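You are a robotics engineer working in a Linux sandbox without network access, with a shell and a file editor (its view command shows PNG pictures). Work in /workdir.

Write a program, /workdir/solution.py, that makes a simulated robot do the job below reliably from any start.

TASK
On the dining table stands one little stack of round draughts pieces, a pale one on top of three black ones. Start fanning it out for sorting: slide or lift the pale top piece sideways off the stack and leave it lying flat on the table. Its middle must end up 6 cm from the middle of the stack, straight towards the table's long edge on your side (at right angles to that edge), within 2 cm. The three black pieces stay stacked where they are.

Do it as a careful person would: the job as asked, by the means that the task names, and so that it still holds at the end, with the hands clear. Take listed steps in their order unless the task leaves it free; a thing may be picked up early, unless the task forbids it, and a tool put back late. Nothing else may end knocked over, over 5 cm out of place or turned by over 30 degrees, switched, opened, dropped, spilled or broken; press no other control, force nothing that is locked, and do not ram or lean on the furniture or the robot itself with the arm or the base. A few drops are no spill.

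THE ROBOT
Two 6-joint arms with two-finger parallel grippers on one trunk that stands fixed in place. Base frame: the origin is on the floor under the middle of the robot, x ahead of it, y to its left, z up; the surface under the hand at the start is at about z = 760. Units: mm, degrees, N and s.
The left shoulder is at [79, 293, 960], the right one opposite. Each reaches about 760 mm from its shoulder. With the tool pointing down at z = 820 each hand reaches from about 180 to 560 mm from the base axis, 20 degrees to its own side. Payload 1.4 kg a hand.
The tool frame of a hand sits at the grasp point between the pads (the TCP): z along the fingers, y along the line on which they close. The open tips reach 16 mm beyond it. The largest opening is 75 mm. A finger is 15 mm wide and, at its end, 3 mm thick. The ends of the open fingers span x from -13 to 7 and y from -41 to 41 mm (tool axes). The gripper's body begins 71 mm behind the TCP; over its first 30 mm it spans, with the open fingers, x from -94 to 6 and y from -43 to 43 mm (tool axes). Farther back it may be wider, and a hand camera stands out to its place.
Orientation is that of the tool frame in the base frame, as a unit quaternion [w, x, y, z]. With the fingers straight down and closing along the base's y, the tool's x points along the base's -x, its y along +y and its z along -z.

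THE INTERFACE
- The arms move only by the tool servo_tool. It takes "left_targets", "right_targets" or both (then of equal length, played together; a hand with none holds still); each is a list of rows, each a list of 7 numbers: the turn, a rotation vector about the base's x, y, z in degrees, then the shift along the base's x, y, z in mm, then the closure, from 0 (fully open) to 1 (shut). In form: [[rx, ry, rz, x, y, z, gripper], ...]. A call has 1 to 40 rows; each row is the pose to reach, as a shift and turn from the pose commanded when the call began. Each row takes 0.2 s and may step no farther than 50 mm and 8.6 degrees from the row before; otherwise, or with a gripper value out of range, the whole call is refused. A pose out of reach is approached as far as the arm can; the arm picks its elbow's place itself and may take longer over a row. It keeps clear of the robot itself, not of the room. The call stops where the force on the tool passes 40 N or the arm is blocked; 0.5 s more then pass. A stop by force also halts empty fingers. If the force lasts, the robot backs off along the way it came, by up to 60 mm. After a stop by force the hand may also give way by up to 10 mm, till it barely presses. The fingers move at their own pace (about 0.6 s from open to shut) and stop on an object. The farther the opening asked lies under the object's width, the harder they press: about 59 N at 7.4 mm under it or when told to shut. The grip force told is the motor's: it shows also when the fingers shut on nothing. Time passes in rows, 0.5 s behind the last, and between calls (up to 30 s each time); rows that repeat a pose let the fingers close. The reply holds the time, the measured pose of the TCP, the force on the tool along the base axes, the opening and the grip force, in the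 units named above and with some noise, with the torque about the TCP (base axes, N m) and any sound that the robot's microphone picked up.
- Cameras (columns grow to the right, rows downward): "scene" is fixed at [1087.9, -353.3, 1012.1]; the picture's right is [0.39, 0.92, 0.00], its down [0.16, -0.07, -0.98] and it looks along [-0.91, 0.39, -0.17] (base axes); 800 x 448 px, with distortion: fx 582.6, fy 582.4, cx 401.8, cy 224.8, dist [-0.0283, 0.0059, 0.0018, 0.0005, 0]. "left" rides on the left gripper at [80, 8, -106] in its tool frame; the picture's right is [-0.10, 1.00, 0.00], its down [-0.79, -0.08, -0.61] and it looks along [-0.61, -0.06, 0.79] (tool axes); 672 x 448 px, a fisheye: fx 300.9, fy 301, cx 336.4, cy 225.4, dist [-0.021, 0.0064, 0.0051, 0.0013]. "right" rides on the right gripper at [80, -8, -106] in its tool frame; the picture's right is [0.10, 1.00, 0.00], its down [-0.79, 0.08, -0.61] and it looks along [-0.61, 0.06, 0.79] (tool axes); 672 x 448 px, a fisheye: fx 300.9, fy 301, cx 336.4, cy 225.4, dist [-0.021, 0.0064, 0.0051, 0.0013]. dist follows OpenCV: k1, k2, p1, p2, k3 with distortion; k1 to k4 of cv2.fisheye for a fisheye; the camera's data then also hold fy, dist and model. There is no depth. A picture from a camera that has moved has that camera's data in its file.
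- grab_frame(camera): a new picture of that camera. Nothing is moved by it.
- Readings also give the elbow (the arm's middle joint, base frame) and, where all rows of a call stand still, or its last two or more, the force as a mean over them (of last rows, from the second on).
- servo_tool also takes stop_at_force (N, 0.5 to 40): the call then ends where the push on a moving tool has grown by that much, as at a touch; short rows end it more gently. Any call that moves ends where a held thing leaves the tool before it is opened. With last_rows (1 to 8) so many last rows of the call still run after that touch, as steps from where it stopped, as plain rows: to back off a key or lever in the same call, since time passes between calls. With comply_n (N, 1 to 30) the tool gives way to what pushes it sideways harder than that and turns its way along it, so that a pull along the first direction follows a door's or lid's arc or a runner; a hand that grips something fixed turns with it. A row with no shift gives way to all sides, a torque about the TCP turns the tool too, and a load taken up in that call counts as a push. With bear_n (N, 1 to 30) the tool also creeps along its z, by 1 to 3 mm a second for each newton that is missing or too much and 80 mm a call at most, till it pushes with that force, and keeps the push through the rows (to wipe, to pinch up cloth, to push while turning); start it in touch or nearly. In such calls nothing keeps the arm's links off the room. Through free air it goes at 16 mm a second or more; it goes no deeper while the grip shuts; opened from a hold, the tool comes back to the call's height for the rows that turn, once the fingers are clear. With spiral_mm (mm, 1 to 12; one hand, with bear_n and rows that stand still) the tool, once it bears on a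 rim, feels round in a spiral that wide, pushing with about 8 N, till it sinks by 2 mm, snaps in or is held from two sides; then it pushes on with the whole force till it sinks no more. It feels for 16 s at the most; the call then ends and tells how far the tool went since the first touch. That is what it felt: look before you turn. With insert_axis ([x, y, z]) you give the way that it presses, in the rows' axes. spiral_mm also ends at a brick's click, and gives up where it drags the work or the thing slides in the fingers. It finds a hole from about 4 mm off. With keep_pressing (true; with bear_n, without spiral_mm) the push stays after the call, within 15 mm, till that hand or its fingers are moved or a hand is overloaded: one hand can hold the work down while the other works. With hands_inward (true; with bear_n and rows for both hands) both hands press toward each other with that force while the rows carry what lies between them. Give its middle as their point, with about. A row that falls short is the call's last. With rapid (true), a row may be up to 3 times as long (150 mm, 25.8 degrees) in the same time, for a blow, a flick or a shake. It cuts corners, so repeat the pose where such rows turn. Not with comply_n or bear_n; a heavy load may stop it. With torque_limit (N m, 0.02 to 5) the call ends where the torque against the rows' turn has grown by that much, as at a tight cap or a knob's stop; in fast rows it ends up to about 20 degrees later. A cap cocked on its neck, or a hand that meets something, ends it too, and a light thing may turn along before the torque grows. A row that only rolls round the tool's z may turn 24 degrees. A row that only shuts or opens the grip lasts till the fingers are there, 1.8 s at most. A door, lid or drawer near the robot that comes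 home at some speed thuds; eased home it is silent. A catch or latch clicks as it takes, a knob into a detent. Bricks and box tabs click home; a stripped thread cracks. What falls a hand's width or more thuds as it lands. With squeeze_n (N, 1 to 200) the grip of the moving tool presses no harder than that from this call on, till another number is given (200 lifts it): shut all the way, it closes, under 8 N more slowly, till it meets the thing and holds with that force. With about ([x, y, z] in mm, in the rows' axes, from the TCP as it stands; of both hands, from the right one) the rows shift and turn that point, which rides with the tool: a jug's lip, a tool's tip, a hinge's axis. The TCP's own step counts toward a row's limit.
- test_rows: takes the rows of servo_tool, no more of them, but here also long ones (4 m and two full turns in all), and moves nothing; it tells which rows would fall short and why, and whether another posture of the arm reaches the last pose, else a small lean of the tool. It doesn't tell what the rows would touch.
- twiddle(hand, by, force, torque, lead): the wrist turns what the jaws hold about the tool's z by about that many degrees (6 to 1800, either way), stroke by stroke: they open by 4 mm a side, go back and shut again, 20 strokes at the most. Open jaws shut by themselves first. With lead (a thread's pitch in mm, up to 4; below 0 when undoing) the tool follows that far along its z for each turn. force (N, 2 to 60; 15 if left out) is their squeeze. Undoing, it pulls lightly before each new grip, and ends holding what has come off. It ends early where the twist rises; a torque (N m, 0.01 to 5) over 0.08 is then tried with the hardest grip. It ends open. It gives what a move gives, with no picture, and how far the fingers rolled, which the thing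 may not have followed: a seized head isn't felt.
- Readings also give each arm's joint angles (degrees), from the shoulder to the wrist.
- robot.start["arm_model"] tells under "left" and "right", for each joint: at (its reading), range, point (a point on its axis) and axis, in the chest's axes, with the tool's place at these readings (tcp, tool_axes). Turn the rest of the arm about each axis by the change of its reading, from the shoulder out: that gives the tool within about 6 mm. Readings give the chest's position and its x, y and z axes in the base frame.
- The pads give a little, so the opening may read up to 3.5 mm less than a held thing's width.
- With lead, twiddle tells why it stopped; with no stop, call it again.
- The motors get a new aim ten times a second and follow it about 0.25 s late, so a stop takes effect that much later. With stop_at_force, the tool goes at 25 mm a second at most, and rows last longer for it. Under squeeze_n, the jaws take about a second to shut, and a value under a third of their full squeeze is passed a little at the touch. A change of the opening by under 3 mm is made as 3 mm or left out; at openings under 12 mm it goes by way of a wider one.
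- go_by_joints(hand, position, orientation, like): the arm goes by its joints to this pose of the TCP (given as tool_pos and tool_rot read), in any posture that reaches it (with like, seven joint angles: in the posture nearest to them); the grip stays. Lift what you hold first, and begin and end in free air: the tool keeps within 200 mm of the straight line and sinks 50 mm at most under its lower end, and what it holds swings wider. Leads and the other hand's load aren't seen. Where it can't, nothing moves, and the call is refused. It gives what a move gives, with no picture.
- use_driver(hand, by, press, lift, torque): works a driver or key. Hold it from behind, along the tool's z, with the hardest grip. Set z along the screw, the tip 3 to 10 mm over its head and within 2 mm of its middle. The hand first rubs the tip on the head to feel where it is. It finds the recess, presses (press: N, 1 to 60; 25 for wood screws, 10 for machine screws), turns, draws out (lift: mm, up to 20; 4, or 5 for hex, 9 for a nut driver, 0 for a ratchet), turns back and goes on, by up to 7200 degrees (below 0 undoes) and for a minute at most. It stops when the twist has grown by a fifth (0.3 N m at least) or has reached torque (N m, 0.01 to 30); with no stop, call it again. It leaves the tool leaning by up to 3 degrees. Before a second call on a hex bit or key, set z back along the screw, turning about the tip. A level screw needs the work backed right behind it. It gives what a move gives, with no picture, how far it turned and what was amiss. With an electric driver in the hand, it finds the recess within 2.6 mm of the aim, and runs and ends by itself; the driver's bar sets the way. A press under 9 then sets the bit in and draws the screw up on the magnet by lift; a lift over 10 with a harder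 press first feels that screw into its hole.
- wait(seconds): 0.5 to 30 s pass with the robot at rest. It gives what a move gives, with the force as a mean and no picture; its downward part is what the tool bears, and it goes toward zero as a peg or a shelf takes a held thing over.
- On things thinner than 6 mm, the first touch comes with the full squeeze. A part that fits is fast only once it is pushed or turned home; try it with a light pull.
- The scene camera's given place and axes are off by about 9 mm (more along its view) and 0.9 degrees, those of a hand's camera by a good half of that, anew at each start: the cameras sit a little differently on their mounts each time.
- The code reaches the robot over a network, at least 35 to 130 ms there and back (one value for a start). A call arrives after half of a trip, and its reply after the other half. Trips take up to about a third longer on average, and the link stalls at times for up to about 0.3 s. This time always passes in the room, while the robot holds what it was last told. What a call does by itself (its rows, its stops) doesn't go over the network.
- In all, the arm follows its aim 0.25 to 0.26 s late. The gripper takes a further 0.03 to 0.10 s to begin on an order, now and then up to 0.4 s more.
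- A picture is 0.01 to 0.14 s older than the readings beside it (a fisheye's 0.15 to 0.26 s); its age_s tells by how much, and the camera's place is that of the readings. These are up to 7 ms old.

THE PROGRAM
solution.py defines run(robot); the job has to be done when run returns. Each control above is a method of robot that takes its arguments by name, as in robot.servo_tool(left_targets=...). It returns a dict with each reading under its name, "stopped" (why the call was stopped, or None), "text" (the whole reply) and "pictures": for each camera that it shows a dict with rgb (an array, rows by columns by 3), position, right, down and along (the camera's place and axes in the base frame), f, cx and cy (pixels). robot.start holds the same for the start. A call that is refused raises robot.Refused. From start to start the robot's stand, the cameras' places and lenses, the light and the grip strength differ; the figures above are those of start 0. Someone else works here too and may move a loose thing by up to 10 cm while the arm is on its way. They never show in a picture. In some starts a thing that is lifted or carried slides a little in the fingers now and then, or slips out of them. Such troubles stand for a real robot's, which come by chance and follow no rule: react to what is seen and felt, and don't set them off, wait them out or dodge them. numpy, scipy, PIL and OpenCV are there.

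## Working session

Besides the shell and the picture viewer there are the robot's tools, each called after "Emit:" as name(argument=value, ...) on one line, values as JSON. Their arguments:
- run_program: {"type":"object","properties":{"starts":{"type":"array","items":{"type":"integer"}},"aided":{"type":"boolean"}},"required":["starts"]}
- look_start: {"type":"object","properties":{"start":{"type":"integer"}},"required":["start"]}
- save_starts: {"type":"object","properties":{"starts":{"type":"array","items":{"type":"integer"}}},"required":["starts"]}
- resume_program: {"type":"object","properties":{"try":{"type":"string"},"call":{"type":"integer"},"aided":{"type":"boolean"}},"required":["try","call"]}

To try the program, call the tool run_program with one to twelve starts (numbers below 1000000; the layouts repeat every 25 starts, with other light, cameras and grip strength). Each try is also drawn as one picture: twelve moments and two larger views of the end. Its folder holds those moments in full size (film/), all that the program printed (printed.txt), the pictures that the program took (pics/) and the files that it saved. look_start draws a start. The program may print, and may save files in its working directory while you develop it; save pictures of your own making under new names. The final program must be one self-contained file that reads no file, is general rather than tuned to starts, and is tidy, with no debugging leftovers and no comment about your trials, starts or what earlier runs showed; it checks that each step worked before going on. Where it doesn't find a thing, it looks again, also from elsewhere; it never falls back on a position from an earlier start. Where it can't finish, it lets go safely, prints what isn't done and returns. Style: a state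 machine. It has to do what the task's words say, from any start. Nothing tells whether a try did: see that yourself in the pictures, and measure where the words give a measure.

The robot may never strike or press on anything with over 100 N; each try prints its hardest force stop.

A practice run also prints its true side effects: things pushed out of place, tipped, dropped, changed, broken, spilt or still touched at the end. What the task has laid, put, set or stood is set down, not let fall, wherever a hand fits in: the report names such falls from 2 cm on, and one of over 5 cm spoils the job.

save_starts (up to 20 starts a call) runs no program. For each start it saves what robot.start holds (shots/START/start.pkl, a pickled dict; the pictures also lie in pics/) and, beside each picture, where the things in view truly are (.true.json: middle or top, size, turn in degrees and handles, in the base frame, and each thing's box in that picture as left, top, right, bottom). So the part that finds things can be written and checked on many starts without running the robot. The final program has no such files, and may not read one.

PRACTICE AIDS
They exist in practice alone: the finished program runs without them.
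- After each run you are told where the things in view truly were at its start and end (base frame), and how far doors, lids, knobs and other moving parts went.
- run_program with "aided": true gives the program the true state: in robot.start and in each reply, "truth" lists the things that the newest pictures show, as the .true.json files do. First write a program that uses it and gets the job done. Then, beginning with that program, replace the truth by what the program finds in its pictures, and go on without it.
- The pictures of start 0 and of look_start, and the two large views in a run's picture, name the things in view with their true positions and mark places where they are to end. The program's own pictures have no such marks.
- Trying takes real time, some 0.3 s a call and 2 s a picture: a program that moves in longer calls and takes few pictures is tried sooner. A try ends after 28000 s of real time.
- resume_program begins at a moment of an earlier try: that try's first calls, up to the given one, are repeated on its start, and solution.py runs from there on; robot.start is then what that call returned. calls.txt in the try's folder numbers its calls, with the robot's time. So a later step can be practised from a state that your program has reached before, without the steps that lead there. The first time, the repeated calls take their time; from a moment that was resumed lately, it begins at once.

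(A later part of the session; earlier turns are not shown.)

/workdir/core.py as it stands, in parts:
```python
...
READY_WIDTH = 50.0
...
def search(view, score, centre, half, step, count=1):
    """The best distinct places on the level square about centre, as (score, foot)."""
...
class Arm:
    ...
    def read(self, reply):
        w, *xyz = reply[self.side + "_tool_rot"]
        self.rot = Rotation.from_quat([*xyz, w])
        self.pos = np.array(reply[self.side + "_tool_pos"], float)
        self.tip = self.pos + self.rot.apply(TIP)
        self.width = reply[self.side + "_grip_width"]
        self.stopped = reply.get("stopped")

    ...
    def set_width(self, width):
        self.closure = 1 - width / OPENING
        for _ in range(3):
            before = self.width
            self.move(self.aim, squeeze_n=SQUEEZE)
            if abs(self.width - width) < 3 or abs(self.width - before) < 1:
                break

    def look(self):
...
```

View /workdir/v/a.png

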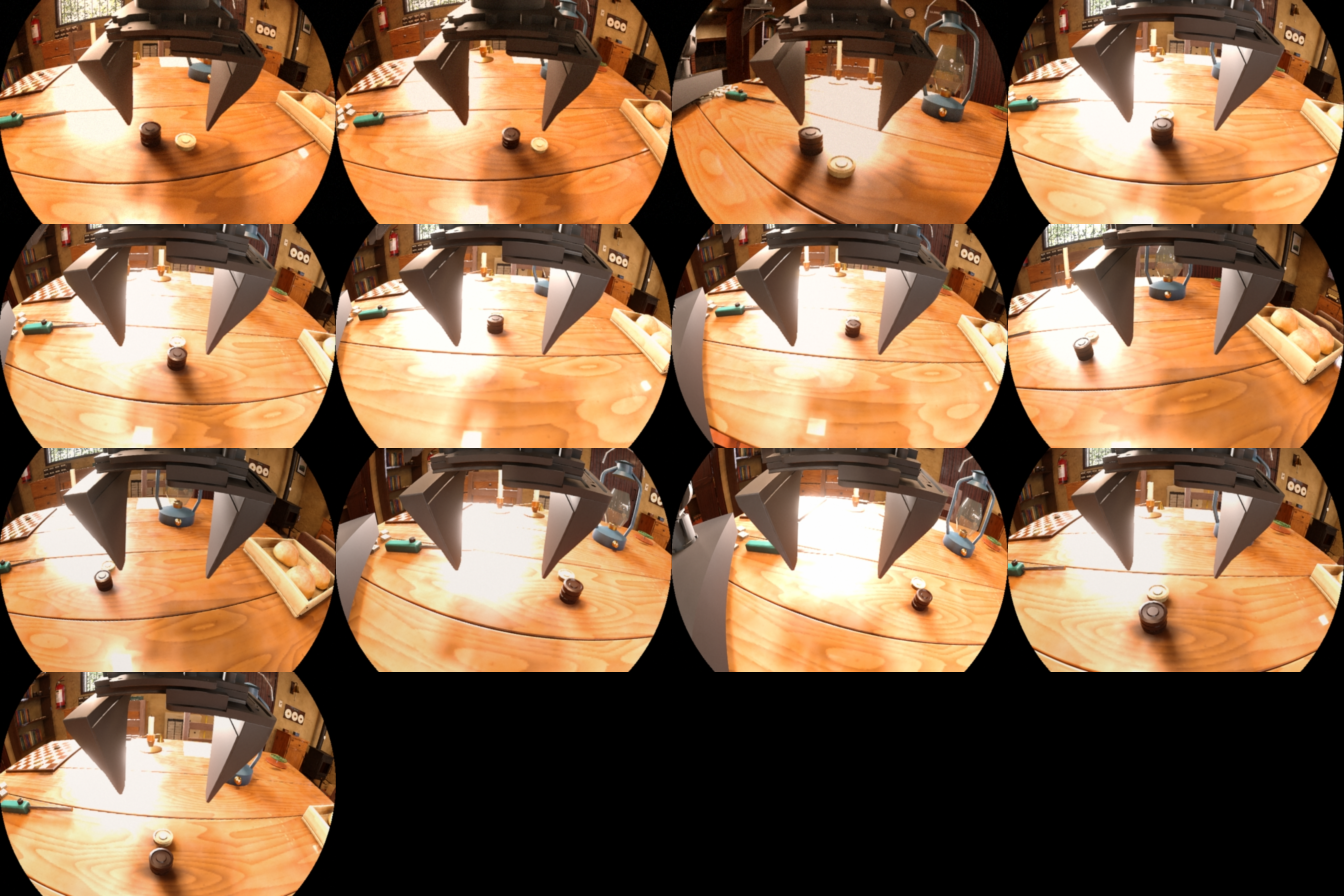

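```bash
cd /workdir && wc -l core.py && sed -n 1,330p core.py
```

```text
751 core.py
"""Lift the pale draughts piece off its stack and lay it 6 cm nearer the table's long edge.

The right hand does the work, guided by its own camera. Lengths are in mm, angles in degrees.
A "foot" is the middle of the underside of a piece or of the stack.
"""
from collections import Counter

import cv2
import numpy as np
from scipy import ndimage
from scipy.spatial.transform import Rotation

# The task
UP = np.array([0.0, 0.0, 1.0])
TABLE_Z = 760.0
RADIUS, THICK = 16.0, 9.0
DARK_HEIGHT = 3 * THICK
DISTANCE = 60.0
GOAL_TOLERANCE = 13.0

# The robot
ARM_BASE = {"left": np.array([60.0, 300.0, 0.0]), "right": np.array([60.0, -300.0, 0.0])}
REACH = 670.0
OPENING = 75.0
TIP = np.array([6.0, 0.0, 16.0])  # between the fingertips' corners on the camera's side, in tool axes
FINGER_OUTLINE = np.array([[4, 4.3, -4], [1, 2.6, 16], [1, 0, 16], [-10, 0, 16], [-24, 0, 0]])
PARKING_SPOT = np.array([280.0, 380.0, 975.0])
CHECK_SHIFTS = np.array([[0, 0, 0], [-90, 0, 0], [-20, -110, 0], [-20, 110, 0], [60, 0, 0]])
SURVEY_SPOTS = np.array([[330.0, -70, 945], [380, -200, 945], [270, 30, 945], [370, -20, 975]])

# The grip
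SQUEEZE = 15.0
READY_WIDTH = 50.0
GRIP_HEIGHT = 3.0  # of the fingertips over the pale piece's underside
CLEARANCE = 10.0  # of the carried piece over the dark ones
SAG = 6.0  # of a rising or retreating hand under its aim; an advancing one rides as much over it


def unit(v):
    return v / np.linalg.norm(v, axis=-1, keepdims=True)


def flat(v):
    return v * [1, 1, 0]


def span(v):
    """Horizontal length of a vector."""
    return np.linalg.norm(flat(v), axis=-1)


def square_grid(half, step):
    return np.stack(np.meshgrid(*[np.arange(-half, half + 0.01, step)] * 2), -1).reshape(-1, 2)


# ---------------------------------------------------------------- pictures

def sample(image, uv):
    """The image's values at any array of pixel places."""
    points = uv.reshape(-1, 2).astype(np.float32)
    padded = np.concatenate([points, np.zeros((-len(points) % 1024, 2), np.float32)])
    values = cv2.remap(image, padded.reshape(-1, 1024, 2), None, cv2.INTER_LINEAR,
                       borderMode=cv2.BORDER_REPLICATE)
    channels = image.shape[2:]
    return values.reshape((-1,) + channels)[:len(points)].reshape(uv.shape[:-1] + channels)


class View:
    """A picture with its camera."""

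    def __init__(self, picture):
        self.rgb = cv2.GaussianBlur(np.asarray(picture["rgb"], np.float32), (0, 0), 0.7)
        self.grey = self.rgb[..., :2].mean(2)
        self.log_rgb, self.log_grey = np.log(self.rgb + 25), np.log(self.grey + 25)
        self.paleness = self.log_rgb @ np.float32([-0.5, 1, 0.5])
        self.pos = np.array(picture["position"], float)
        self.axes = Rotation.from_matrix([picture["right"], picture["down"], picture["along"]]).as_matrix()
        self.f = np.array([picture["f"], picture.get("fy", picture["f"])])
        self.c = np.array([picture["cx"], picture["cy"]])
        self.k = np.array(picture.get("dist", [0] * 5), float)
        self.fisheye = picture.get("model") == "fisheye"

    def shift(self, turn, source, target):
        """Change the frame: turn about source, then put source at target."""
        self.pos = target + turn.apply(self.pos - source)
        self.axes = turn.apply(self.axes)

    def project(self, points):
        x, y, z = np.moveaxis((points - self.pos) @ self.axes.T, -1, 0)
        k = self.k
        if self.fisheye:
            r = np.hypot(x, y) + 1e-9
            t = np.arctan2(r, z)
            gain = t * np.polyval([*k[3::-1], 1], t * t) / r
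            return np.stack([x * gain, y * gain], -1) * self.f + self.c
        x, y = x / np.maximum(z, 1e-3), y / np.maximum(z, 1e-3)
        r2 = np.minimum(x * x + y * y, 4)
        gain = np.polyval([k[4], k[1], k[0], 1], r2)
        return np.stack([x * gain + 2 * k[2] * x * y + k[3] * (r2 + 2 * x * x),
                         y * gain + 2 * k[3] * x * y + k[2] * (r2 + 2 * y * y)], -1) * self.f + self.c

    def rays(self, uv):
        """Directions of a fisheye's pixels."""
        xy = (uv - self.c) / self.f
        t = d = np.linalg.norm(xy, axis=-1, keepdims=True) + 1e-9
        for _ in range(8):
            t = d / np.polyval([*self.k[3::-1], 1], t * t)
        return np.concatenate([xy * np.sin(t) / d, np.cos(t)], -1) @ self.axes

    def shows(self, points):
        uv = self.project(points)
        height, width = self.grey.shape
        inside = ((uv > 2) & (uv < [width - 3, height - 3])).all(-1)
        return inside & (unit(points - self.pos) @ self.axes[2] > 0.5)

    def around(self, image, feet, front, side, z):
        """The image's values at offsets from each foot: toward the camera, sideways and up."""
        toward = unit(flat(self.pos - feet) + [1e-6, 0, 0])[:, None]
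        front, side, z = (a.reshape(-1, 1) for a in np.broadcast_arrays(front, side, z))
        return sample(image, self.project(feet[:, None] + front * toward + side * np.cross(UP, toward) + z * UP))


# ---------------------------------------------------------------- the table's edge

def edge_votes(view):
    """For each heading, the longest border across it that has the bright table beyond and the robot before it."""
    x, y = np.meshgrid(np.arange(170.0, 900, 4), np.arange(-700.0, 700, 4), indexing="ij")
    points = np.stack([x, y, np.full_like(x, TABLE_Z)], -1)
    uv, seen = view.project(points), view.shows(points)
    if view.fisheye:  # leave out the hand's own fingers
        seen &= uv[..., 1] < 170 + 0.75 * np.maximum(abs(uv[..., 0] - view.c[0]) - 110, 0)
    plan = cv2.medianBlur(sample(view.log_rgb[..., 1].copy(), uv), 5)
    gx, gy = (ndimage.gaussian_filter(plan, 1.2, order=order) for order in ((1, 0), (0, 1)))
    step = np.hypot(gx, gy)
    keep = ndimage.binary_erosion(seen, iterations=3) & (step > 0.04)
    x, y, gx, gy, step = (a[keep] for a in (x, y, gx, gy, step))
    votes = np.zeros(360)
    for heading in range(360):
        c, s = np.cos(np.radians(heading)), np.sin(np.radians(heading))
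        away = x * c + y * s
        on = (gx * c + gy * s > 0.97 * step) & (away > 0) & (away < 400)
        counts = np.bincount((away[on] / 2).astype(int), np.minimum(step[on] / 0.1, 1), 200)
        votes[heading] = 8 * ndimage.gaussian_filter1d(counts.astype(float), 1.5).max()
    return votes


def edge_direction(views):
    """The direction straight toward the table's near edge, or None unless several views agree on it."""
    votes = np.array([edge_votes(view) for view in views])
    weights = np.array([1.0 if view.fisheye else 2.0 for view in views])
    total = ndimage.maximum_filter1d(np.minimum(votes, 450), 11, axis=1, mode="wrap").sum(0)
    window = (total.argmax() + np.arange(-10, 13)) % 360
    lengths = votes[:, window].max(1)
    rival = np.roll(total, -total.argmax())[25:-25].max()
    if (lengths > 170).sum() < 2 or total.max() < 1.15 * rival:
        return None
    headings = np.radians(window[votes[:, window].argmax(1)])
    weights *= lengths * (lengths > 170)
    return -unit(np.array([weights @ np.cos(headings), weights @ np.sin(headings), 0]))


# ---------------------------------------------------------------- finding the pieces

def stack_score(view, feet):
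    """How much each place looks like three dark pieces under a pale one."""
    def at(front, side, z):
        return view.around(view.log_grey, feet, front, side, z)

    angle = np.radians([-52, -25, 0, 25, 52])[:, None]
    front, side = RADIUS * np.cos(angle), RADIUS * np.sin(angle)
    dark = at(front, side, [5, 12, 18, 24]).reshape(-1, 5, 4)
    pale = at(front, side, 32)
    top = at([8, 0, 0, 0, -8], [0, -9, 0, 9, 0], 36)
    beside = at(0, [[-20], [20]], [17, 24]).reshape(-1, 2, 2).mean(2)
    level = dark.mean((1, 2)) + dark.std((1, 2))
    step = pale - dark[:, :, 3]
    parts = np.c_[np.minimum(step.mean(1) - step.std(1), pale.mean(1) - level),
                  top.mean(1) - top.std(1) - level,
                  beside - np.maximum(dark[:, [0, 4], 2:].mean(2), level[:, None])]
    score = (parts.min(1) + np.minimum(parts, 1.2).mean(1)) / 2
    return np.where(view.shows(feet + 20 * UP), score, -1)


def dark_score(view, feet):
    """How much each place looks like three dark pieces with nothing on top."""
    def at(front, side, z):
        return view.around(view.log_grey, feet, front, side, z)

    def top_ring(radius):
        angle = np.radians(np.arange(90, 271, 18))
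        return at(radius * np.cos(angle), radius * np.sin(angle), DARK_HEIGHT - 1)

    behind = top_ring(17.7) - np.minimum(top_ring(14.5), top_ring(12))
    beside = at(0, [[-18], [18]], [12, 17, 22]) - at(0, [[-14], [14]], [12, 17, 22])
    angle = np.radians([-45, -20, 0, 20, 45])[:, None]
    body = at(RADIUS * np.cos(angle), RADIUS * np.sin(angle), [5, 13, 21]).mean(1)
    return np.minimum(np.tanh(np.c_[behind, beside] / 0.5).mean(1), at(0, [-22, 22], 22).mean(1) - body)


def piece_score(view, feet):
    """How much each place looks like a pale piece lying flat: an even face with a sharp rim all round."""
    angle = np.radians(np.arange(0, 360, 18))

    def ring(radius, z):
        return view.around(view.paleness, feet, radius * np.cos(angle), radius * np.sin(angle), z)

    outline = np.where(np.cos(angle) > 0.2, 0, THICK - 1)
    face, rim, close, wide = ring(9.5, THICK), ring(14.2, THICK), ring(17.8, outline), ring(21.4, outline)
    sharp = np.tanh((rim - close - np.maximum(close - wide, 0)) / 0.1).mean(1)
    uneven = np.tanh(abs(face - face.mean(1, keepdims=True)) / 0.25).mean(1)
    return np.where(view.shows(feet), sharp - uneven / 2, -1)


def search(view, score, centre, half, step, count=1):
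    """The best distinct places on the level square about centre, as (score, foot)."""
    feet = centre + np.pad(square_grid(half, step), ((0, 0), (0, 1)))
    values, found = score(view, feet), []
    for _ in range(count):
        best = feet[values.argmax()]
        found.append((values.max(), best))
        values[np.linalg.norm(np.cross(feet - best, unit(best - view.pos)), axis=1) < 35] = -1
    return found


def stack_candidates(views):
    """Places where the stack may stand, those that most views support first."""
    middle = np.array([430.0, 0, TABLE_Z])
    peaks = [[(score, foot) for score, foot in search(view, stack_score, middle, 340, 4, 3)
              if score > 0.25 and 250 < span(foot - ARM_BASE["right"]) < REACH + 30] for view in views]

    def support(peak):
        near = [[score for score, foot in others if span(foot - peak[1]) < 60] for others in peaks]
        return sum(max(scores, default=0) for scores in near) + peak[0] / 100

    places = []
    for _, foot in sorted(sum(peaks, []), key=support, reverse=True):
        if all(span(foot - place) > 70 for place in places):
            places.append(foot)
    return places


def find(views, score, centre, half):
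    """The best place at centre's height, or None. Two views must agree on it, which rules out reflections."""
    best, found = 0.6, None
    for view, other in (views, views[::-1]):
        for _, rough in search(view, score, centre, half, 2, 3):
            value, foot = search(view, score, rough, 2, 0.5)[0]
            other_value, other_foot = search(other, score, foot, 8, 0.5)[0]
            if min(value, other_value) > best:
                best, found = min(value, other_value), (foot + other_foot) / 2
    return found


# ---------------------------------------------------------------- measuring closely

BORDER, SIDE, GROOVE, RELIEF = range(4)


def stack_contour(view, state):
    """Pixels, normals and kinds of the stack's lines. state: a point 30 mm up its axis, and the axis's slopes."""
    axis = unit(np.r_[state[3:], 1])
    toward = view.pos - state[:3]
    toward -= axis * (toward @ axis)
    limb = np.arccos(min(RADIUS / np.linalg.norm(toward), 0.95))
    toward = unit(toward)

    def arc(half, count):
        return np.radians(np.linspace(-half, half, count))

    def pixels(angle, radius, z):
        return view.project(state[:3] + np.outer(radius * np.cos(angle), toward)
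                            + np.outer(radius * np.sin(angle), np.cross(axis, toward)) + np.outer(z - 30, axis))

    heights = np.array([3, 4.5, 6, 11.5, 13, 14.5, 16, 20.5, 22, 23.5, 25])
    lines = [(arc(66, 29), RADIUS, 27.5, BORDER),
             (-limb, RADIUS, heights, SIDE), (limb, RADIUS, heights, SIDE),
             (arc(58, 15), RADIUS, 8.45, GROOVE), (arc(58, 15), RADIUS, 17.45, GROOVE),
             (np.pi + arc(62, 21), 12.8, 36.0, RELIEF), (arc(62, 11), 6.4, 35.7, RELIEF)]
    angle, radius, z, kind = np.concatenate([np.broadcast_arrays(*line) for line in lines], 1)
    upright, radial = kind == SIDE, (kind == SIDE) | (kind == RELIEF)
    points = pixels(angle, radius, z)
    normals = unit(pixels(angle + 0.01 * ~upright, radius, z + 0.1 * upright) - points)[:, ::-1] * [-1, 1]
    normals *= np.sign(((pixels(angle, radius + radial, z + ~radial) - points) * normals).sum(1))[:, None]
    return points, normals, kind.astype(int)


def find_lines(view, points, normals, kind, reach):
    """How far along its normal each line shows in the picture (pixels), and how clearly (0 to 1)."""
    steps = np.arange(-reach - 2, reach + 2.01, 0.25)
    across, along = points[:, None] + normals[:, None] * steps[:, None], normals[:, None, ::-1] * [1, -1]
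    profile = sum(sample(view.grey, across + k * along) for k in (-1, 0, 1)) / 3
    before, after = profile[:, :-16], profile[:, 16:]
    rise = profile[:, 11:-5] - profile[:, 5:-11]
    dip = np.minimum(before, after) / 2 + (before + after) / 4 - profile[:, 8:-8]
    response = np.where(kind[:, None] < GROOVE, rise, dip)
    peak = response.argmax(1)
    inner = np.clip(peak, 1, response.shape[1] - 2)
    a, b, c = (response[np.arange(len(kind)), inner + k] for k in (-1, 0, 1))
    offset = steps[8 + inner] + 0.25 * np.clip((a - c) / (2 * (a - 2 * b + c) - 1e-9), -1, 1)
    return offset, np.clip(b / np.array([40, 40, 8, 20])[kind], 0, 1) * (peak == inner)


def fit_stack(view, foot, slope_spread):
    """Fit the stack's lines to a close picture. Gives its foot and axis, or None where they don't match."""
    state = np.r_[foot + 30 * UP, 0, 0]
    for turn, reach in enumerate([7, 5, 4, 4, 3, 2, 1.5]):
        points, normals, kind = stack_contour(view, state)
        misfit, clear = find_lines(view, points, normals, kind, reach)
        rough = turn < 2
        slopes = np.array([((stack_contour(view, state + nudge)[0] - points) * normals).sum(1) * 1e3
                           for nudge in np.eye(5) * 1e-3]).T
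        stiffness = np.r_[[1e-3] * 3, [(0.3 / (0.002 if rough else slope_spread)) ** 2] * 2]
        change = np.zeros(5)
        for scale in np.geomspace(reach, 0.5, 8):
            weight = clear ** 2 * ((kind < GROOVE) | (not rough)) / (1 + ((misfit - slopes @ change) / scale) ** 2)
            change = np.linalg.solve((slopes.T * weight) @ slopes + np.diag(stiffness),
                                     (slopes.T * weight) @ misfit - stiffness * state * [0, 0, 0, 1, 1])
        state = state + change
    matched = (abs(misfit - slopes @ change) < 0.8) & (clear > 0.25)
    shares = np.bincount(kind, matched) / np.bincount(kind)
    if shares[BORDER] < 0.6 or shares.sum() < 1.4:
        return None
    axis = unit(np.r_[state[3:], 1])
    # Bright surroundings eat into the dark outline, so that the stack looks a little farther than it is.
    return view.pos + 0.977 * (state[:3] - view.pos) - 30 * axis, axis


def find_fingertips(view, width):
    """The point between the fingertips, from a view given in tool axes; None if they aren't clear."""
    red, ends = view.rgb[..., 0].copy(), []
```

```bash
cd /workdir && sed -n 331,800p core.py
```

```text
    for side in (-1, 1):
        nodes = view.project((FINGER_OUTLINE + [0, width / 2, 0]) * [1, side, 1])
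        points, normals = [], []
        for a, b, count in zip(nodes, nodes[1:], (10, 4, 5, 8)):
            points += [a + (b - a) * (i + 0.5) / count for i in range(count)]
            normals += [unit(b - a)[::-1] * [-side, side]] * count

        def contrast(shifts, gap):
            places, step = points + shifts[:, None], gap * np.array(normals)
            return sample(red, places + step) - sample(red, places - step)

        shifts = square_grid(26, 1)
        score = np.tanh(contrast(shifts, 1.5) / 30).mean(1)
        if score.max() < 0.55:
            return None
        shifts = shifts[score.argmax()] + square_grid(1.5, 0.1)
        ends.append(nodes[1:3].mean(0) + shifts[contrast(shifts, 0.75).mean(1).argmax()])
    rays = view.rays(np.array(ends))
    rays /= np.hypot(rays[:, 0], rays[:, 2])[:, None]
    return view.pos + rays.mean(0) * (width + 4.5) / (rays[1, 1] - rays[0, 1])


# ---------------------------------------------------------------- an arm

class Arm:
    """Moves the point between the fingertips and keeps track of where the motors aim.

    The readings are off by some mm and degrees. The hand's pictures are therefore given relative to the
    fingertips as the camera sees them, and turned by `level`, which stands the stack upright.
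    """

    def __init__(self, robot, side):
        self.robot, self.side = robot, side
        self.level = Rotation.identity()
        self.seen_tips = []
        self.closure = 0.0
        self.swing = 0.0  # of the hand's heading from straight outward
        self.read(robot.start)
        self.aim_pos, self.aim_rot = self.pos, self.rot

    def read(self, reply):
        w, *xyz = reply[self.side + "_tool_rot"]
        self.rot = Rotation.from_quat([*xyz, w])
        self.pos = np.array(reply[self.side + "_tool_pos"], float)
        self.tip = self.pos + self.rot.apply(TIP)
        self.width = reply[self.side + "_grip_width"]
        self.stopped = reply.get("stopped")

    @property
    def aim(self):
        return self.aim_pos + self.aim_rot.apply(TIP)

    @property
    def holds_piece(self):
        return abs(self.width - 2 * RADIUS + 1) < 5

    def heading(self, point):
        return Rotation.from_euler("z", self.swing, degrees=True).apply(unit(flat(point - ARM_BASE[self.side])))

    def local_axes(self, point):
        """Rows: ahead of the hand, to its left, up."""
        return np.array([self.heading(point), np.cross(UP, self.heading(point)), UP])

    def lean_for(self, point):
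        """How far the fingers must lean ahead to reach the table at this point."""
        return np.clip((span(point - ARM_BASE[self.side]) - 400) / 6 / np.cos(np.radians(self.swing)), 25, 45)

    def attitude(self, point, lean):
        """Fingers down, leaning ahead and closing level."""
        x, y, _ = self.heading(point)
        return self.level.inv() * Rotation.from_euler("ZY", [np.degrees(np.arctan2(y, x)), 180 - lean], degrees=True)

    def move(self, tip, rot=None, step=15.0, **options):
        """Aim the fingertips at a point, along a straight line in rows of the given length."""
        rot = self.aim_rot if rot is None else rot
        pos = tip - rot.apply(TIP)
        whole = np.r_[(rot * self.aim_rot.inv()).as_rotvec(degrees=True), pos - self.aim_pos]
        count = max(np.linalg.norm(whole[:3]) / 6, np.linalg.norm(whole[3:]) / step)
        count = int(np.clip(np.ceil(count), 1, 38))
        rows = [[*(whole * min(i / count, 1)).tolist(), self.closure] for i in range(1, count + 3)]
        self.read(self.robot.servo_tool(**{self.side + "_targets": rows}, **options))
        self.aim_pos, self.aim_rot = (self.pos, self.rot) if self.stopped else (pos, rot)

    def is_at(self, tip, tolerance):
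        return (abs(self.local_axes(tip) @ (tip - self.tip)) < tolerance).all()

    def settle(self, tip, rot, tolerance):
        """Move the aim on by what is still missing, since the soft joints stop short of it."""
        for _ in range(14):
            if self.is_at(tip, tolerance):
                break
            self.move(tip + np.clip(self.aim + 0.8 * (tip - self.tip) - tip, -18, 18), rot, step=5)

    def relax(self):
        """Aim where the hand is, so that no joint slips on when the fingers move."""
        self.move(self.tip + UP, self.rot, step=30)

    def set_width(self, width):
        self.closure = 1 - width / OPENING
        for _ in range(3):
            before = self.width
            self.move(self.aim, squeeze_n=SQUEEZE)
            if abs(self.width - width) < 3 or abs(self.width - before) < 1:
                break

    def look(self):
        view = View(self.robot.grab_frame(camera=self.side)["pictures"][self.side])
        view.shift(self.rot.inv(), self.pos, np.zeros(3))
        tips = find_fingertips(view, self.width) if self.width > OPENING - 2 else None
        if tips is not None:
            self.seen_tips.append(tips)
        view.shift(self.level * self.rot, np.median(self.seen_tips or [TIP], axis=0), self.tip)
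        return view


# ---------------------------------------------------------------- the job

class Unfinished(Exception):
    pass


class Job:
    """A state machine: each state is a method that returns the next one, or None when the job is done."""

    MOST_VISITS = 10

    def __init__(self, robot):
        self.robot = robot
        self.arm = Arm(robot, "right")
        self.visits = Counter()
        self.hand_views = [View(robot.start["pictures"][side]) for side in ("left", "right")]
        self.toward_edge = None
        self.candidates = []
        self.stack = None  # the dark pieces' foot
        self.piece = None  # the pale piece's foot
        self.offset = -GRIP_HEIGHT * UP  # from the fingertips to the foot of the piece that they hold
        self.centred = True  # whether the pale piece lies squarely on the stack

    def run(self):
        state = self.make_room
        try:
            while state:
                self.visits[state.__name__] += 1
                if self.visits[state.__name__] > self.MOST_VISITS:
                    raise Unfinished(f"the step '{state.__name__}' kept failing")
                state = state()
        except (Unfinished, self.robot.Refused) as reason:
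            print(f"Not done: the pale piece isn't confirmed at its place beside an intact stack ({reason}).")
            self.let_go()

    # -- helpers

    @property
    def goal(self):
        return self.stack + DISTANCE * self.toward_edge

    def working_attitude(self, point):
        return self.arm.attitude(point, self.arm.lean_for(point))

    def hover(self, point, back, height, step=15.0):
        self.arm.move(point - back * self.arm.heading(point) + height * UP, self.working_attitude(point), step)

    def grip_point(self):
        """Where the fingertips belong: their slanting ends cover the pale piece's rim and clear the dark one's."""
        back = 2.5 / np.tan(np.radians(self.arm.lean_for(self.piece)))
        return self.piece - back * self.arm.heading(self.piece) + GRIP_HEIGHT * UP

    def measure_stack(self, half, slope_spread):
        """Find the whole stack within half of where it is thought to be, and level the hand by it."""
        view, foot = self.arm.look(), self.stack
        if half:
            foot = search(view, stack_score, foot, half, max(1, half / 45))[0][1]
        fit = fit_stack(view, foot, slope_spread) or fit_stack(view, foot, 0.025)
        if fit is None or abs(fit[0][2] - TABLE_Z) > 50 or fit[1][2] < 0.96:
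            return False
        foot, axis = fit
        turn = Rotation.from_rotvec(np.cross(axis, UP))
        self.arm.level = turn * self.arm.level
        self.stack = self.arm.tip + turn.apply(foot - self.arm.tip)
        self.piece, self.centred = self.stack + DARK_HEIGHT * UP, True
        return True

    def rise(self, height):
        """Go straight up until the fingertips are this high over the table."""
        table = TABLE_Z if self.stack is None else self.stack[2]
        if self.arm.tip[2] < table + height:
            self.arm.move(flat(self.arm.tip) + (table + height + 8) * UP, step=8)

    def touch_down(self, tip):
        """Sink gently toward a point until something bears the hand. Gives how far above the point that was."""
        arm, rot = self.arm, self.working_attitude(tip)
        arm.move(tip + 4 * UP, rot, step=5)
        for _ in range(10):
            if arm.stopped:
                break
            before = arm.tip[2]
            arm.move(flat(arm.aim + 0.5 * (tip - arm.tip)) + (arm.aim[2] - 4) * UP, rot, step=2)
            if before - arm.tip[2] < 0.8 and arm.tip[2] - arm.aim[2] > 13:
                break
        return arm.tip[2] - tip[2]

    def still_holds(self):
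        if self.arm.stopped:
            self.arm.set_width(0)
        return self.arm.holds_piece

    def room_beside_stack(self, swing):
        """The gap between the dark pieces and fingers that straddle the pale one with this swing of the hand."""
        to_stack = Rotation.from_euler("z", self.arm.swing - swing, degrees=True).apply(self.stack - self.piece)
        ahead, aside, _ = self.arm.local_axes(self.piece) @ to_stack
        return np.hypot(max(ahead - 11, -22 - ahead, 0), max(abs(aside) - READY_WIDTH / 2 - 8, 0)) - RADIUS

    def look_twice(self, point):
        """Two pictures of a point on the table, from different spots."""
        arm, views = self.arm, []
        for offset, less_lean in (([0, -15, 75], 5), ([-15, 20, 115], 10)):
            spot = point + offset @ arm.local_axes(point)
            arm.move(spot, arm.attitude(spot, arm.lean_for(spot) - less_lean))
            views.append(arm.look())
        return views

    def let_go(self):
        """Put down what may be held, open the hand and take it clear."""
        arm = self.arm
        try:
            if arm.closure == 1 and self.still_holds():
                foot = flat(arm.tip + self.offset) + self.stack[2] * UP
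                if span(foot - self.stack) < 2.5 * RADIUS:
                    foot = self.stack + DARK_HEIGHT * UP
                self.touch_down(foot - self.offset)
                arm.relax()
                arm.set_width(READY_WIDTH)
            self.rise(140)
        except self.robot.Refused as reason:
            print(f"The hand couldn't be taken clear: {reason}")

    # -- states

    def make_room(self):
        """Take the idle arm out of the working arm's way."""
        idle = Arm(self.robot, "left")
        for _ in range(2):
            idle.move(PARKING_SPOT, idle.attitude(PARKING_SPOT, 0), step=25)
            if idle.is_at(PARKING_SPOT, 40):
                return self.survey
        raise Unfinished("the left arm can't make room")

    def survey(self):
        """Look over the table, each time from another spot, for its edge and for the stack."""
        spot = SURVEY_SPOTS[(self.visits["survey"] - 1) % len(SURVEY_SPOTS)]
        self.rise(100)
        self.arm.move(spot, self.arm.attitude(spot, 0), step=25)
        self.hand_views.append(self.arm.look())
        views = [*self.hand_views, View(self.robot.grab_frame(camera="scene")["pictures"]["scene"])]
        if self.toward_edge is None:
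            self.toward_edge = edge_direction(views)
        self.candidates = stack_candidates(views if self.visits["survey"] == 1 else views[-2:])[:2]
        return self.survey if self.toward_edge is None else self.choose

    def choose(self):
        """Take up the likeliest place that hasn't been looked at closely."""
        if not self.candidates:
            return self.survey
        self.stack = self.candidates.pop(0)
        return self.approach

    def approach(self):
        """Come down over the stack in stages and measure it anew at each."""
        self.rise(60)
        self.arm.set_width(OPENING)
        for back, height, half, slope_spread in ((70, 150, 120, 0.001), (25, 85, 45, 0.08), (5, 48, 20, 0.015)):
            expected = self.stack
            self.hover(self.stack, back, height)
            if self.arm.stopped or not self.measure_stack(half, slope_spread):
                self.rise(100)
                return self.choose if half > 100 else self.approach
            if span(self.stack - ARM_BASE["right"]) > REACH:
                raise Unfinished("the stack is out of reach")
            if span(self.stack - expected) > 60:
                return self.approach
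        return self.align if self.arm.seen_tips else self.approach

    def align(self):
        """Bring the fingertips to either side of the pale piece, just above the dark ones."""
        arm = self.arm
        for _ in range(8):
            arm.settle(self.grip_point(), self.working_attitude(self.piece), [2.2, 1.2, 1.1])
            arm.relax()
            if self.centred and not self.measure_stack(14, 0.006):
                return self.approach
            if arm.width > READY_WIDTH + 3 and arm.is_at(self.grip_point(), [6, 3, 6]):
                arm.set_width(READY_WIDTH)
                if self.centred and not self.measure_stack(8, 0.006):
                    return self.approach
            if arm.is_at(self.grip_point(), [2.8, 1.6, 1.6]):
                return self.grip
        return self.approach if self.centred else self.check

    def grip(self):
        """Close lightly, then make sure that the fingers are on the pale piece alone."""
        arm = self.arm
        arm.set_width(0)
        felt = arm.tip[2] - self.grip_point()[2]
        measured = not self.centred or self.measure_stack(0, 0.006)
        seen = arm.tip[2] - self.grip_point()[2]
        if arm.holds_piece and measured and -2.5 < min(felt, seen) and seen < 3.5:
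            axes = arm.local_axes(self.piece)
            self.offset = (axes @ (self.piece - arm.tip) * [1, 0, 1]) @ axes
            return self.lift
        arm.set_width(READY_WIDTH)
        return self.align if self.centred else self.check

    def lift(self):
        """Raise the piece just clear of the dark ones."""
        arm = self.arm
        height = self.stack[2] + DARK_HEIGHT + CLEARANCE - self.offset[2]
        arm.move(flat(arm.aim) + (height + SAG) * UP, step=4)
        for _ in range(6):
            if not self.still_holds():
                return self.release
            if arm.tip[2] > height - 6:
                return self.carry
            arm.move(arm.aim + 3 * UP, step=3)
        raise Unfinished("the piece didn't come up")

    def carry(self):
        """Take the piece level across to above its place."""
        arm = self.arm
        if arm.swing:
            self.offset = Rotation.from_euler("z", -arm.swing, degrees=True).apply(self.offset)
            arm.swing = 0.0
            arm.move(arm.aim, self.working_attitude(arm.tip))
        target = self.goal - self.offset + (DARK_HEIGHT + CLEARANCE) * UP
        for _ in range(5):
            if not self.still_holds():
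                return self.release
            missing = flat(target - arm.tip)
            if span(missing) < 6:
                return self.set_down
            sag = -SAG * unit(missing) @ arm.heading(target)
            arm.move(flat(arm.aim + missing) + (target[2] + sag) * UP, self.working_attitude(target), step=7)
        raise Unfinished("the hand didn't get to the goal")

    def set_down(self):
        """Lower the piece until the table bears it."""
        too_high = self.touch_down(self.goal - self.offset) > 12
        return self.lift if too_high and self.still_holds() else self.release

    def release(self):
        """Open the fingers where they are and draw them up."""
        arm = self.arm
        arm.relax()
        arm.set_width(READY_WIDTH)
        if arm.width < READY_WIDTH - 5:
            return self.release
        return self.check

    def check(self):
        """With the hand clear, look where the pale piece and the dark ones lie, if need be from several spots."""
        arm, darks_seen = self.arm, False
        self.rise(55)
        arm.swing = 0.0
        arm.set_width(OPENING)
        for shift in CHECK_SHIFTS:
            point = self.goal + shift @ arm.local_axes(self.goal)
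            views = self.look_twice(point)
            self.piece, self.centred = find(views, piece_score, self.stack + DARK_HEIGHT * UP, 20), False
            if self.piece is not None:
                return self.pick_up
            darks = find(views, dark_score, self.stack, 16)
            if darks is None:
                darks = find(views, dark_score, self.stack, 120)
            self.piece = None if darks is None else find(views, piece_score, point, 130)
            darks_seen |= darks is not None
            if self.piece is not None:
                return self.judge(darks)
        if darks_seen:
            raise Unfinished("the pale piece isn't to be seen lying flat")
        return self.survey

    def judge(self, darks):
        """Finish if all is as asked; otherwise go on to put the pale piece right."""
        drift = darks - self.stack
        if span(drift) > 20:  # the dark pieces have been moved
            self.stack = darks
        elif drift @ self.arm.heading(darks) < -8.5:  # a lower top seems nearer
            raise Unfinished("the dark pieces don't stand three high")
        else:
            self.piece = self.piece - drift
        miss = span(self.piece - self.goal)
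        if miss > GOAL_TOLERANCE:
            return self.pick_up
        print(f"Done: the pale piece lies flat, {span(self.piece - self.stack):.0f} mm from the stack "
              f"and {miss:.0f} mm from its goal.")
        return None

    def pick_up(self):
        """Straddle a pale piece that lies astray, on the table or askew on the stack."""
        arm = self.arm
        on_table = self.piece[2] < self.stack[2] + THICK
        if span(self.piece - ARM_BASE["right"]) > REACH:
            raise Unfinished("the pale piece lies out of reach")
        if on_table:
            arm.swing = max((0, 20, -20, 40, -40, 60, -60), key=lambda swing: min(self.room_beside_stack(swing), 4))
        self.hover(flat(self.piece) + self.stack[2] * UP, 5, 48)
        score, self.piece = search(arm.look(), piece_score, self.piece, 15, 0.5)[0]
        if score < 0.45:
            return self.check
        arm.set_width(READY_WIDTH)
        if not on_table:
            return self.align
        arm.settle(self.grip_point() + 14 * UP, self.working_attitude(self.piece), [3, 2, 4])
        if self.touch_down(self.grip_point()) > 3:
            return self.check
        arm.relax()
        self.piece[2] = arm.tip[2] - GRIP_HEIGHT
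        return self.grip


def run(robot):
    Job(robot).run()
```

```bash
cd /workdir && cp core.py core_v14.py && python - <<'EOF'
s=open('core.py').read()
old="""        score, self.piece = search(arm.look(), piece_score, self.piece, 15, 0.5)[0]
        if score < 0.45:
            return self.check
        arm.set_width(READY_WIDTH)
"""
new="""        score, foot = search(arm.look(), piece_score, self.piece, 15, 0.5)[0]
        if score > 0.45:
            self.piece = foot
        elif not on_table:  # on the table the open fingers leave room enough for the earlier measurement
            return self.check
        arm.set_width(READY_WIDTH)
"""
assert old in s
open('core.py','w').write(s.replace(old,new))
EOF
cat modes.py; cat inject.py; cat wrap.py; cat ids.py | head -20
```

```text
MODES={0:('lean',39),1:('lean',45),2:('moved',2,[60,-70,0]),3:('moved',3,[-80,50,0]),4:('drop',5),5:('drop',9),6:('put',75,56),7:('put',-90,56),8:('put',180,50),9:('put',0,36)}

class Tester(Job):
    def __init__(s,robot):
        Job.__init__(s,robot); s.mode=MODES[start_id(robot)]; s.done=False; print('MODE',s.mode); s.n=0
        if s.mode[0]=='lean': s.arm.lean_for=lambda p: s.mode[1]
    def measure_stack(s,half,spread):
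        r=Job.measure_stack(s,half,spread); s.n+=1
        if s.mode[0]=='moved' and s.n==s.mode[1]:
            s.stack=s.stack+s.mode[2]; s.piece=s.piece+s.mode[2]
        return r
    def carry(s):
        arm=s.arm
        if s.done or s.mode[0] not in('drop','put'): return Job.carry(s)
        s.done=True
        if s.mode[0]=='drop':
            arm.move(arm.aim+s.toward_edge*s.mode[1],step=7)
            print('DROP at',(arm.tip+s.offset-s.stack).round(1)); arm.set_width(42); arm.stopped='drop'
            return s.release
        _,ang,dist=s.mode; e=s.toward_edge
        s.toward_edge=Rotation.from_euler('z',ang,degrees=True).apply(e)*dist/60
        Job.carry(s); Job.set_down(s); s.toward_edge=e
        return s.release
JOB=Tester


# ---- practice only
class Logger:
    def __init__(s,r): s.r=r; s.start=r.start; s.Refused=r.Refused; s.log=[('start',{},r.start)]
    def note(s,tag,**k): s.log.append(('note',tag,k))
    def __getattr__(s,n):
        def f(**k):
            o=getattr(s.r,n)(**k); s.log.append((n,k,o)); return o
        return f
def run(robot):
    import pickle,functools
    robot=Logger(robot); job=JOB(robot); cur=['']
    for n in 'make_room survey choose approach align grip lift carry set_down release check pick_up'.split():
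        def w(f,n=n):
            @functools.wraps(f)
            def g():
                cur[0]=n; robot.log.append(('state',n,dict(tip=job.arm.tip,stack=job.stack,piece=job.piece,offset=job.offset,edge=job.toward_edge))); return f()
            return g
        if hasattr(job,n): setattr(job,n,w(getattr(job,n)))
    look=job.arm.look
    def look2():
        v=look(); robot.note(cur[0],pos=v.pos,axes=v.axes,tip=job.arm.tip,foot=job.stack,width=job.arm.width); return v
    job.arm.look=look2
    try: job.run()
    finally: pickle.dump(robot.log,open('log.pkl','wb'))
JOB=Job

IDS={0: [356.8, 169.8, 945.8, 360.9, -227.9, 920.2], 1: [341.7, 195.7, 957.2, 377.4, -121.7, 921.0], 2: [292.3, 162.9, 993.0, 358.0, -164.7, 951.5], 3: [321.9, 92.6, 958.7, 286.6, -171.4, 1005.2], 4: [374.5, 265.2, 954.8, 260.4, -77.5, 984.7], 5: [371.5, 130.9, 921.9, 374.6, -120.0, 920.8], 6: [375.3, 126.0, 921.6, 286.6, -170.9, 1001.4], 7: [344.2, 190.9, 959.3, 326.2, -66.3, 945.5], 8: [304.5, 138.4, 956.4, 300.2, -142.8, 963.9], 9: [321.9, 92.3, 921.1, 289.9, -166.2, 989.4], 10: [339.5, 202.3, 963.0, 312.1, -119.0, 961.6], 11: [303.4, 136.0, 952.8, 308.8, -124.6, 986.6], 12: [264.0, 66.5, 992.4, 282.4, -178.0, 996.7], 13: [330.4, 222.0, 953.6, 366.4, -146.1, 921.0], 14: [312.3, 119.9, 991.3, 306.5, -132.4, 955.0], 15: [294.1, 157.8, 1006.7, 261.5, -73.8, 984.5], 16: [395.8, 215.9, 921.0, 310.5, -123.2, 961.0], 17: [275.7, 188.9, 1018.2, 311.7, -118.2, 982.3], 18: [393.2, 171.3, 921.1, 370.1, -134.1, 920.9], 19: [293.9, 159.5, 990.1, 253.9, -100.4, 1006.8], 20: [355.4, 174.9, 921.1, 363.6, -154.7, 921.3], 21: [310.0, 123.6, 992.1, 250.9, -105.3, 1017.1], 22: [310.8, 121.1, 970.6, 315.4, -105.9, 960.4], 23: [366.4, 148.7, 921.6, 353.0, -176.3, 921.1], 24: [372.3, 135.9, 921.0, 319.0, -99.3, 943.9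], 25: [373.5, 129.1, 921.3, 252.6, -101.5, 1015.5], 26: [352.8, 173.9, 920.9, 327.3, -73.7, 921.8], 27: [289.5, 166.9, 980.6, 302.0, -141.4, 968.1], 28: [306.8, 132.5, 991.2, 364.0, -152.5, 921.2], 29: [334.9, 210.2, 977.5, 364.4, -147.9, 943.6], 30: [308.9, 124.6, 998.1, 318.4, -95.7, 948.7], 31: [305.4, 137.2, 998.8, 303.8, -137.7, 979.4], 32: [381.7, 210.6, 952.9, 256.9, -92.7, 1007.3], 33: [257.4, 464.4, 989.5, 305.6, -128.7, 981.7], 34: [322.2, 80.7, 959.4, 288.4, -168.8, 992.7], 35: [364.2, 224.0, 920.5, 266.9, -63.2, 1008.2], 36: [359.7, 156.5, 919.7, 368.3, -142.6, 921.2], 37: [309.0, 129.5, 1009.5, 335.9, -206.9, 985.4], 38: [326.0, 227.3, 920.8, 326.2, -66.8, 921.8], 39: [346.5, 187.7, 962.3, 259.7, -80.6, 1008.9]}

def start_id(robot):
    p=np.r_[robot.start['left_tool_pos'],robot.start['right_tool_pos']]
    return min(IDS,key=lambda k:np.linalg.norm(p-IDS[k]))
```

```bash
cd /workdir && cat > modes.py <<'EOF'
MODES={6:('put',75,56),10:('put',45,50),11:('put',-60,45),12:('put',0,90),13:('put',-130,50)}
EOF
cat core.py wrap.py ids.py inject.py modes.py > solution.py && python -c "import ast;ast.parse(open('solution.py').read())"
```

```text
(no output)
```

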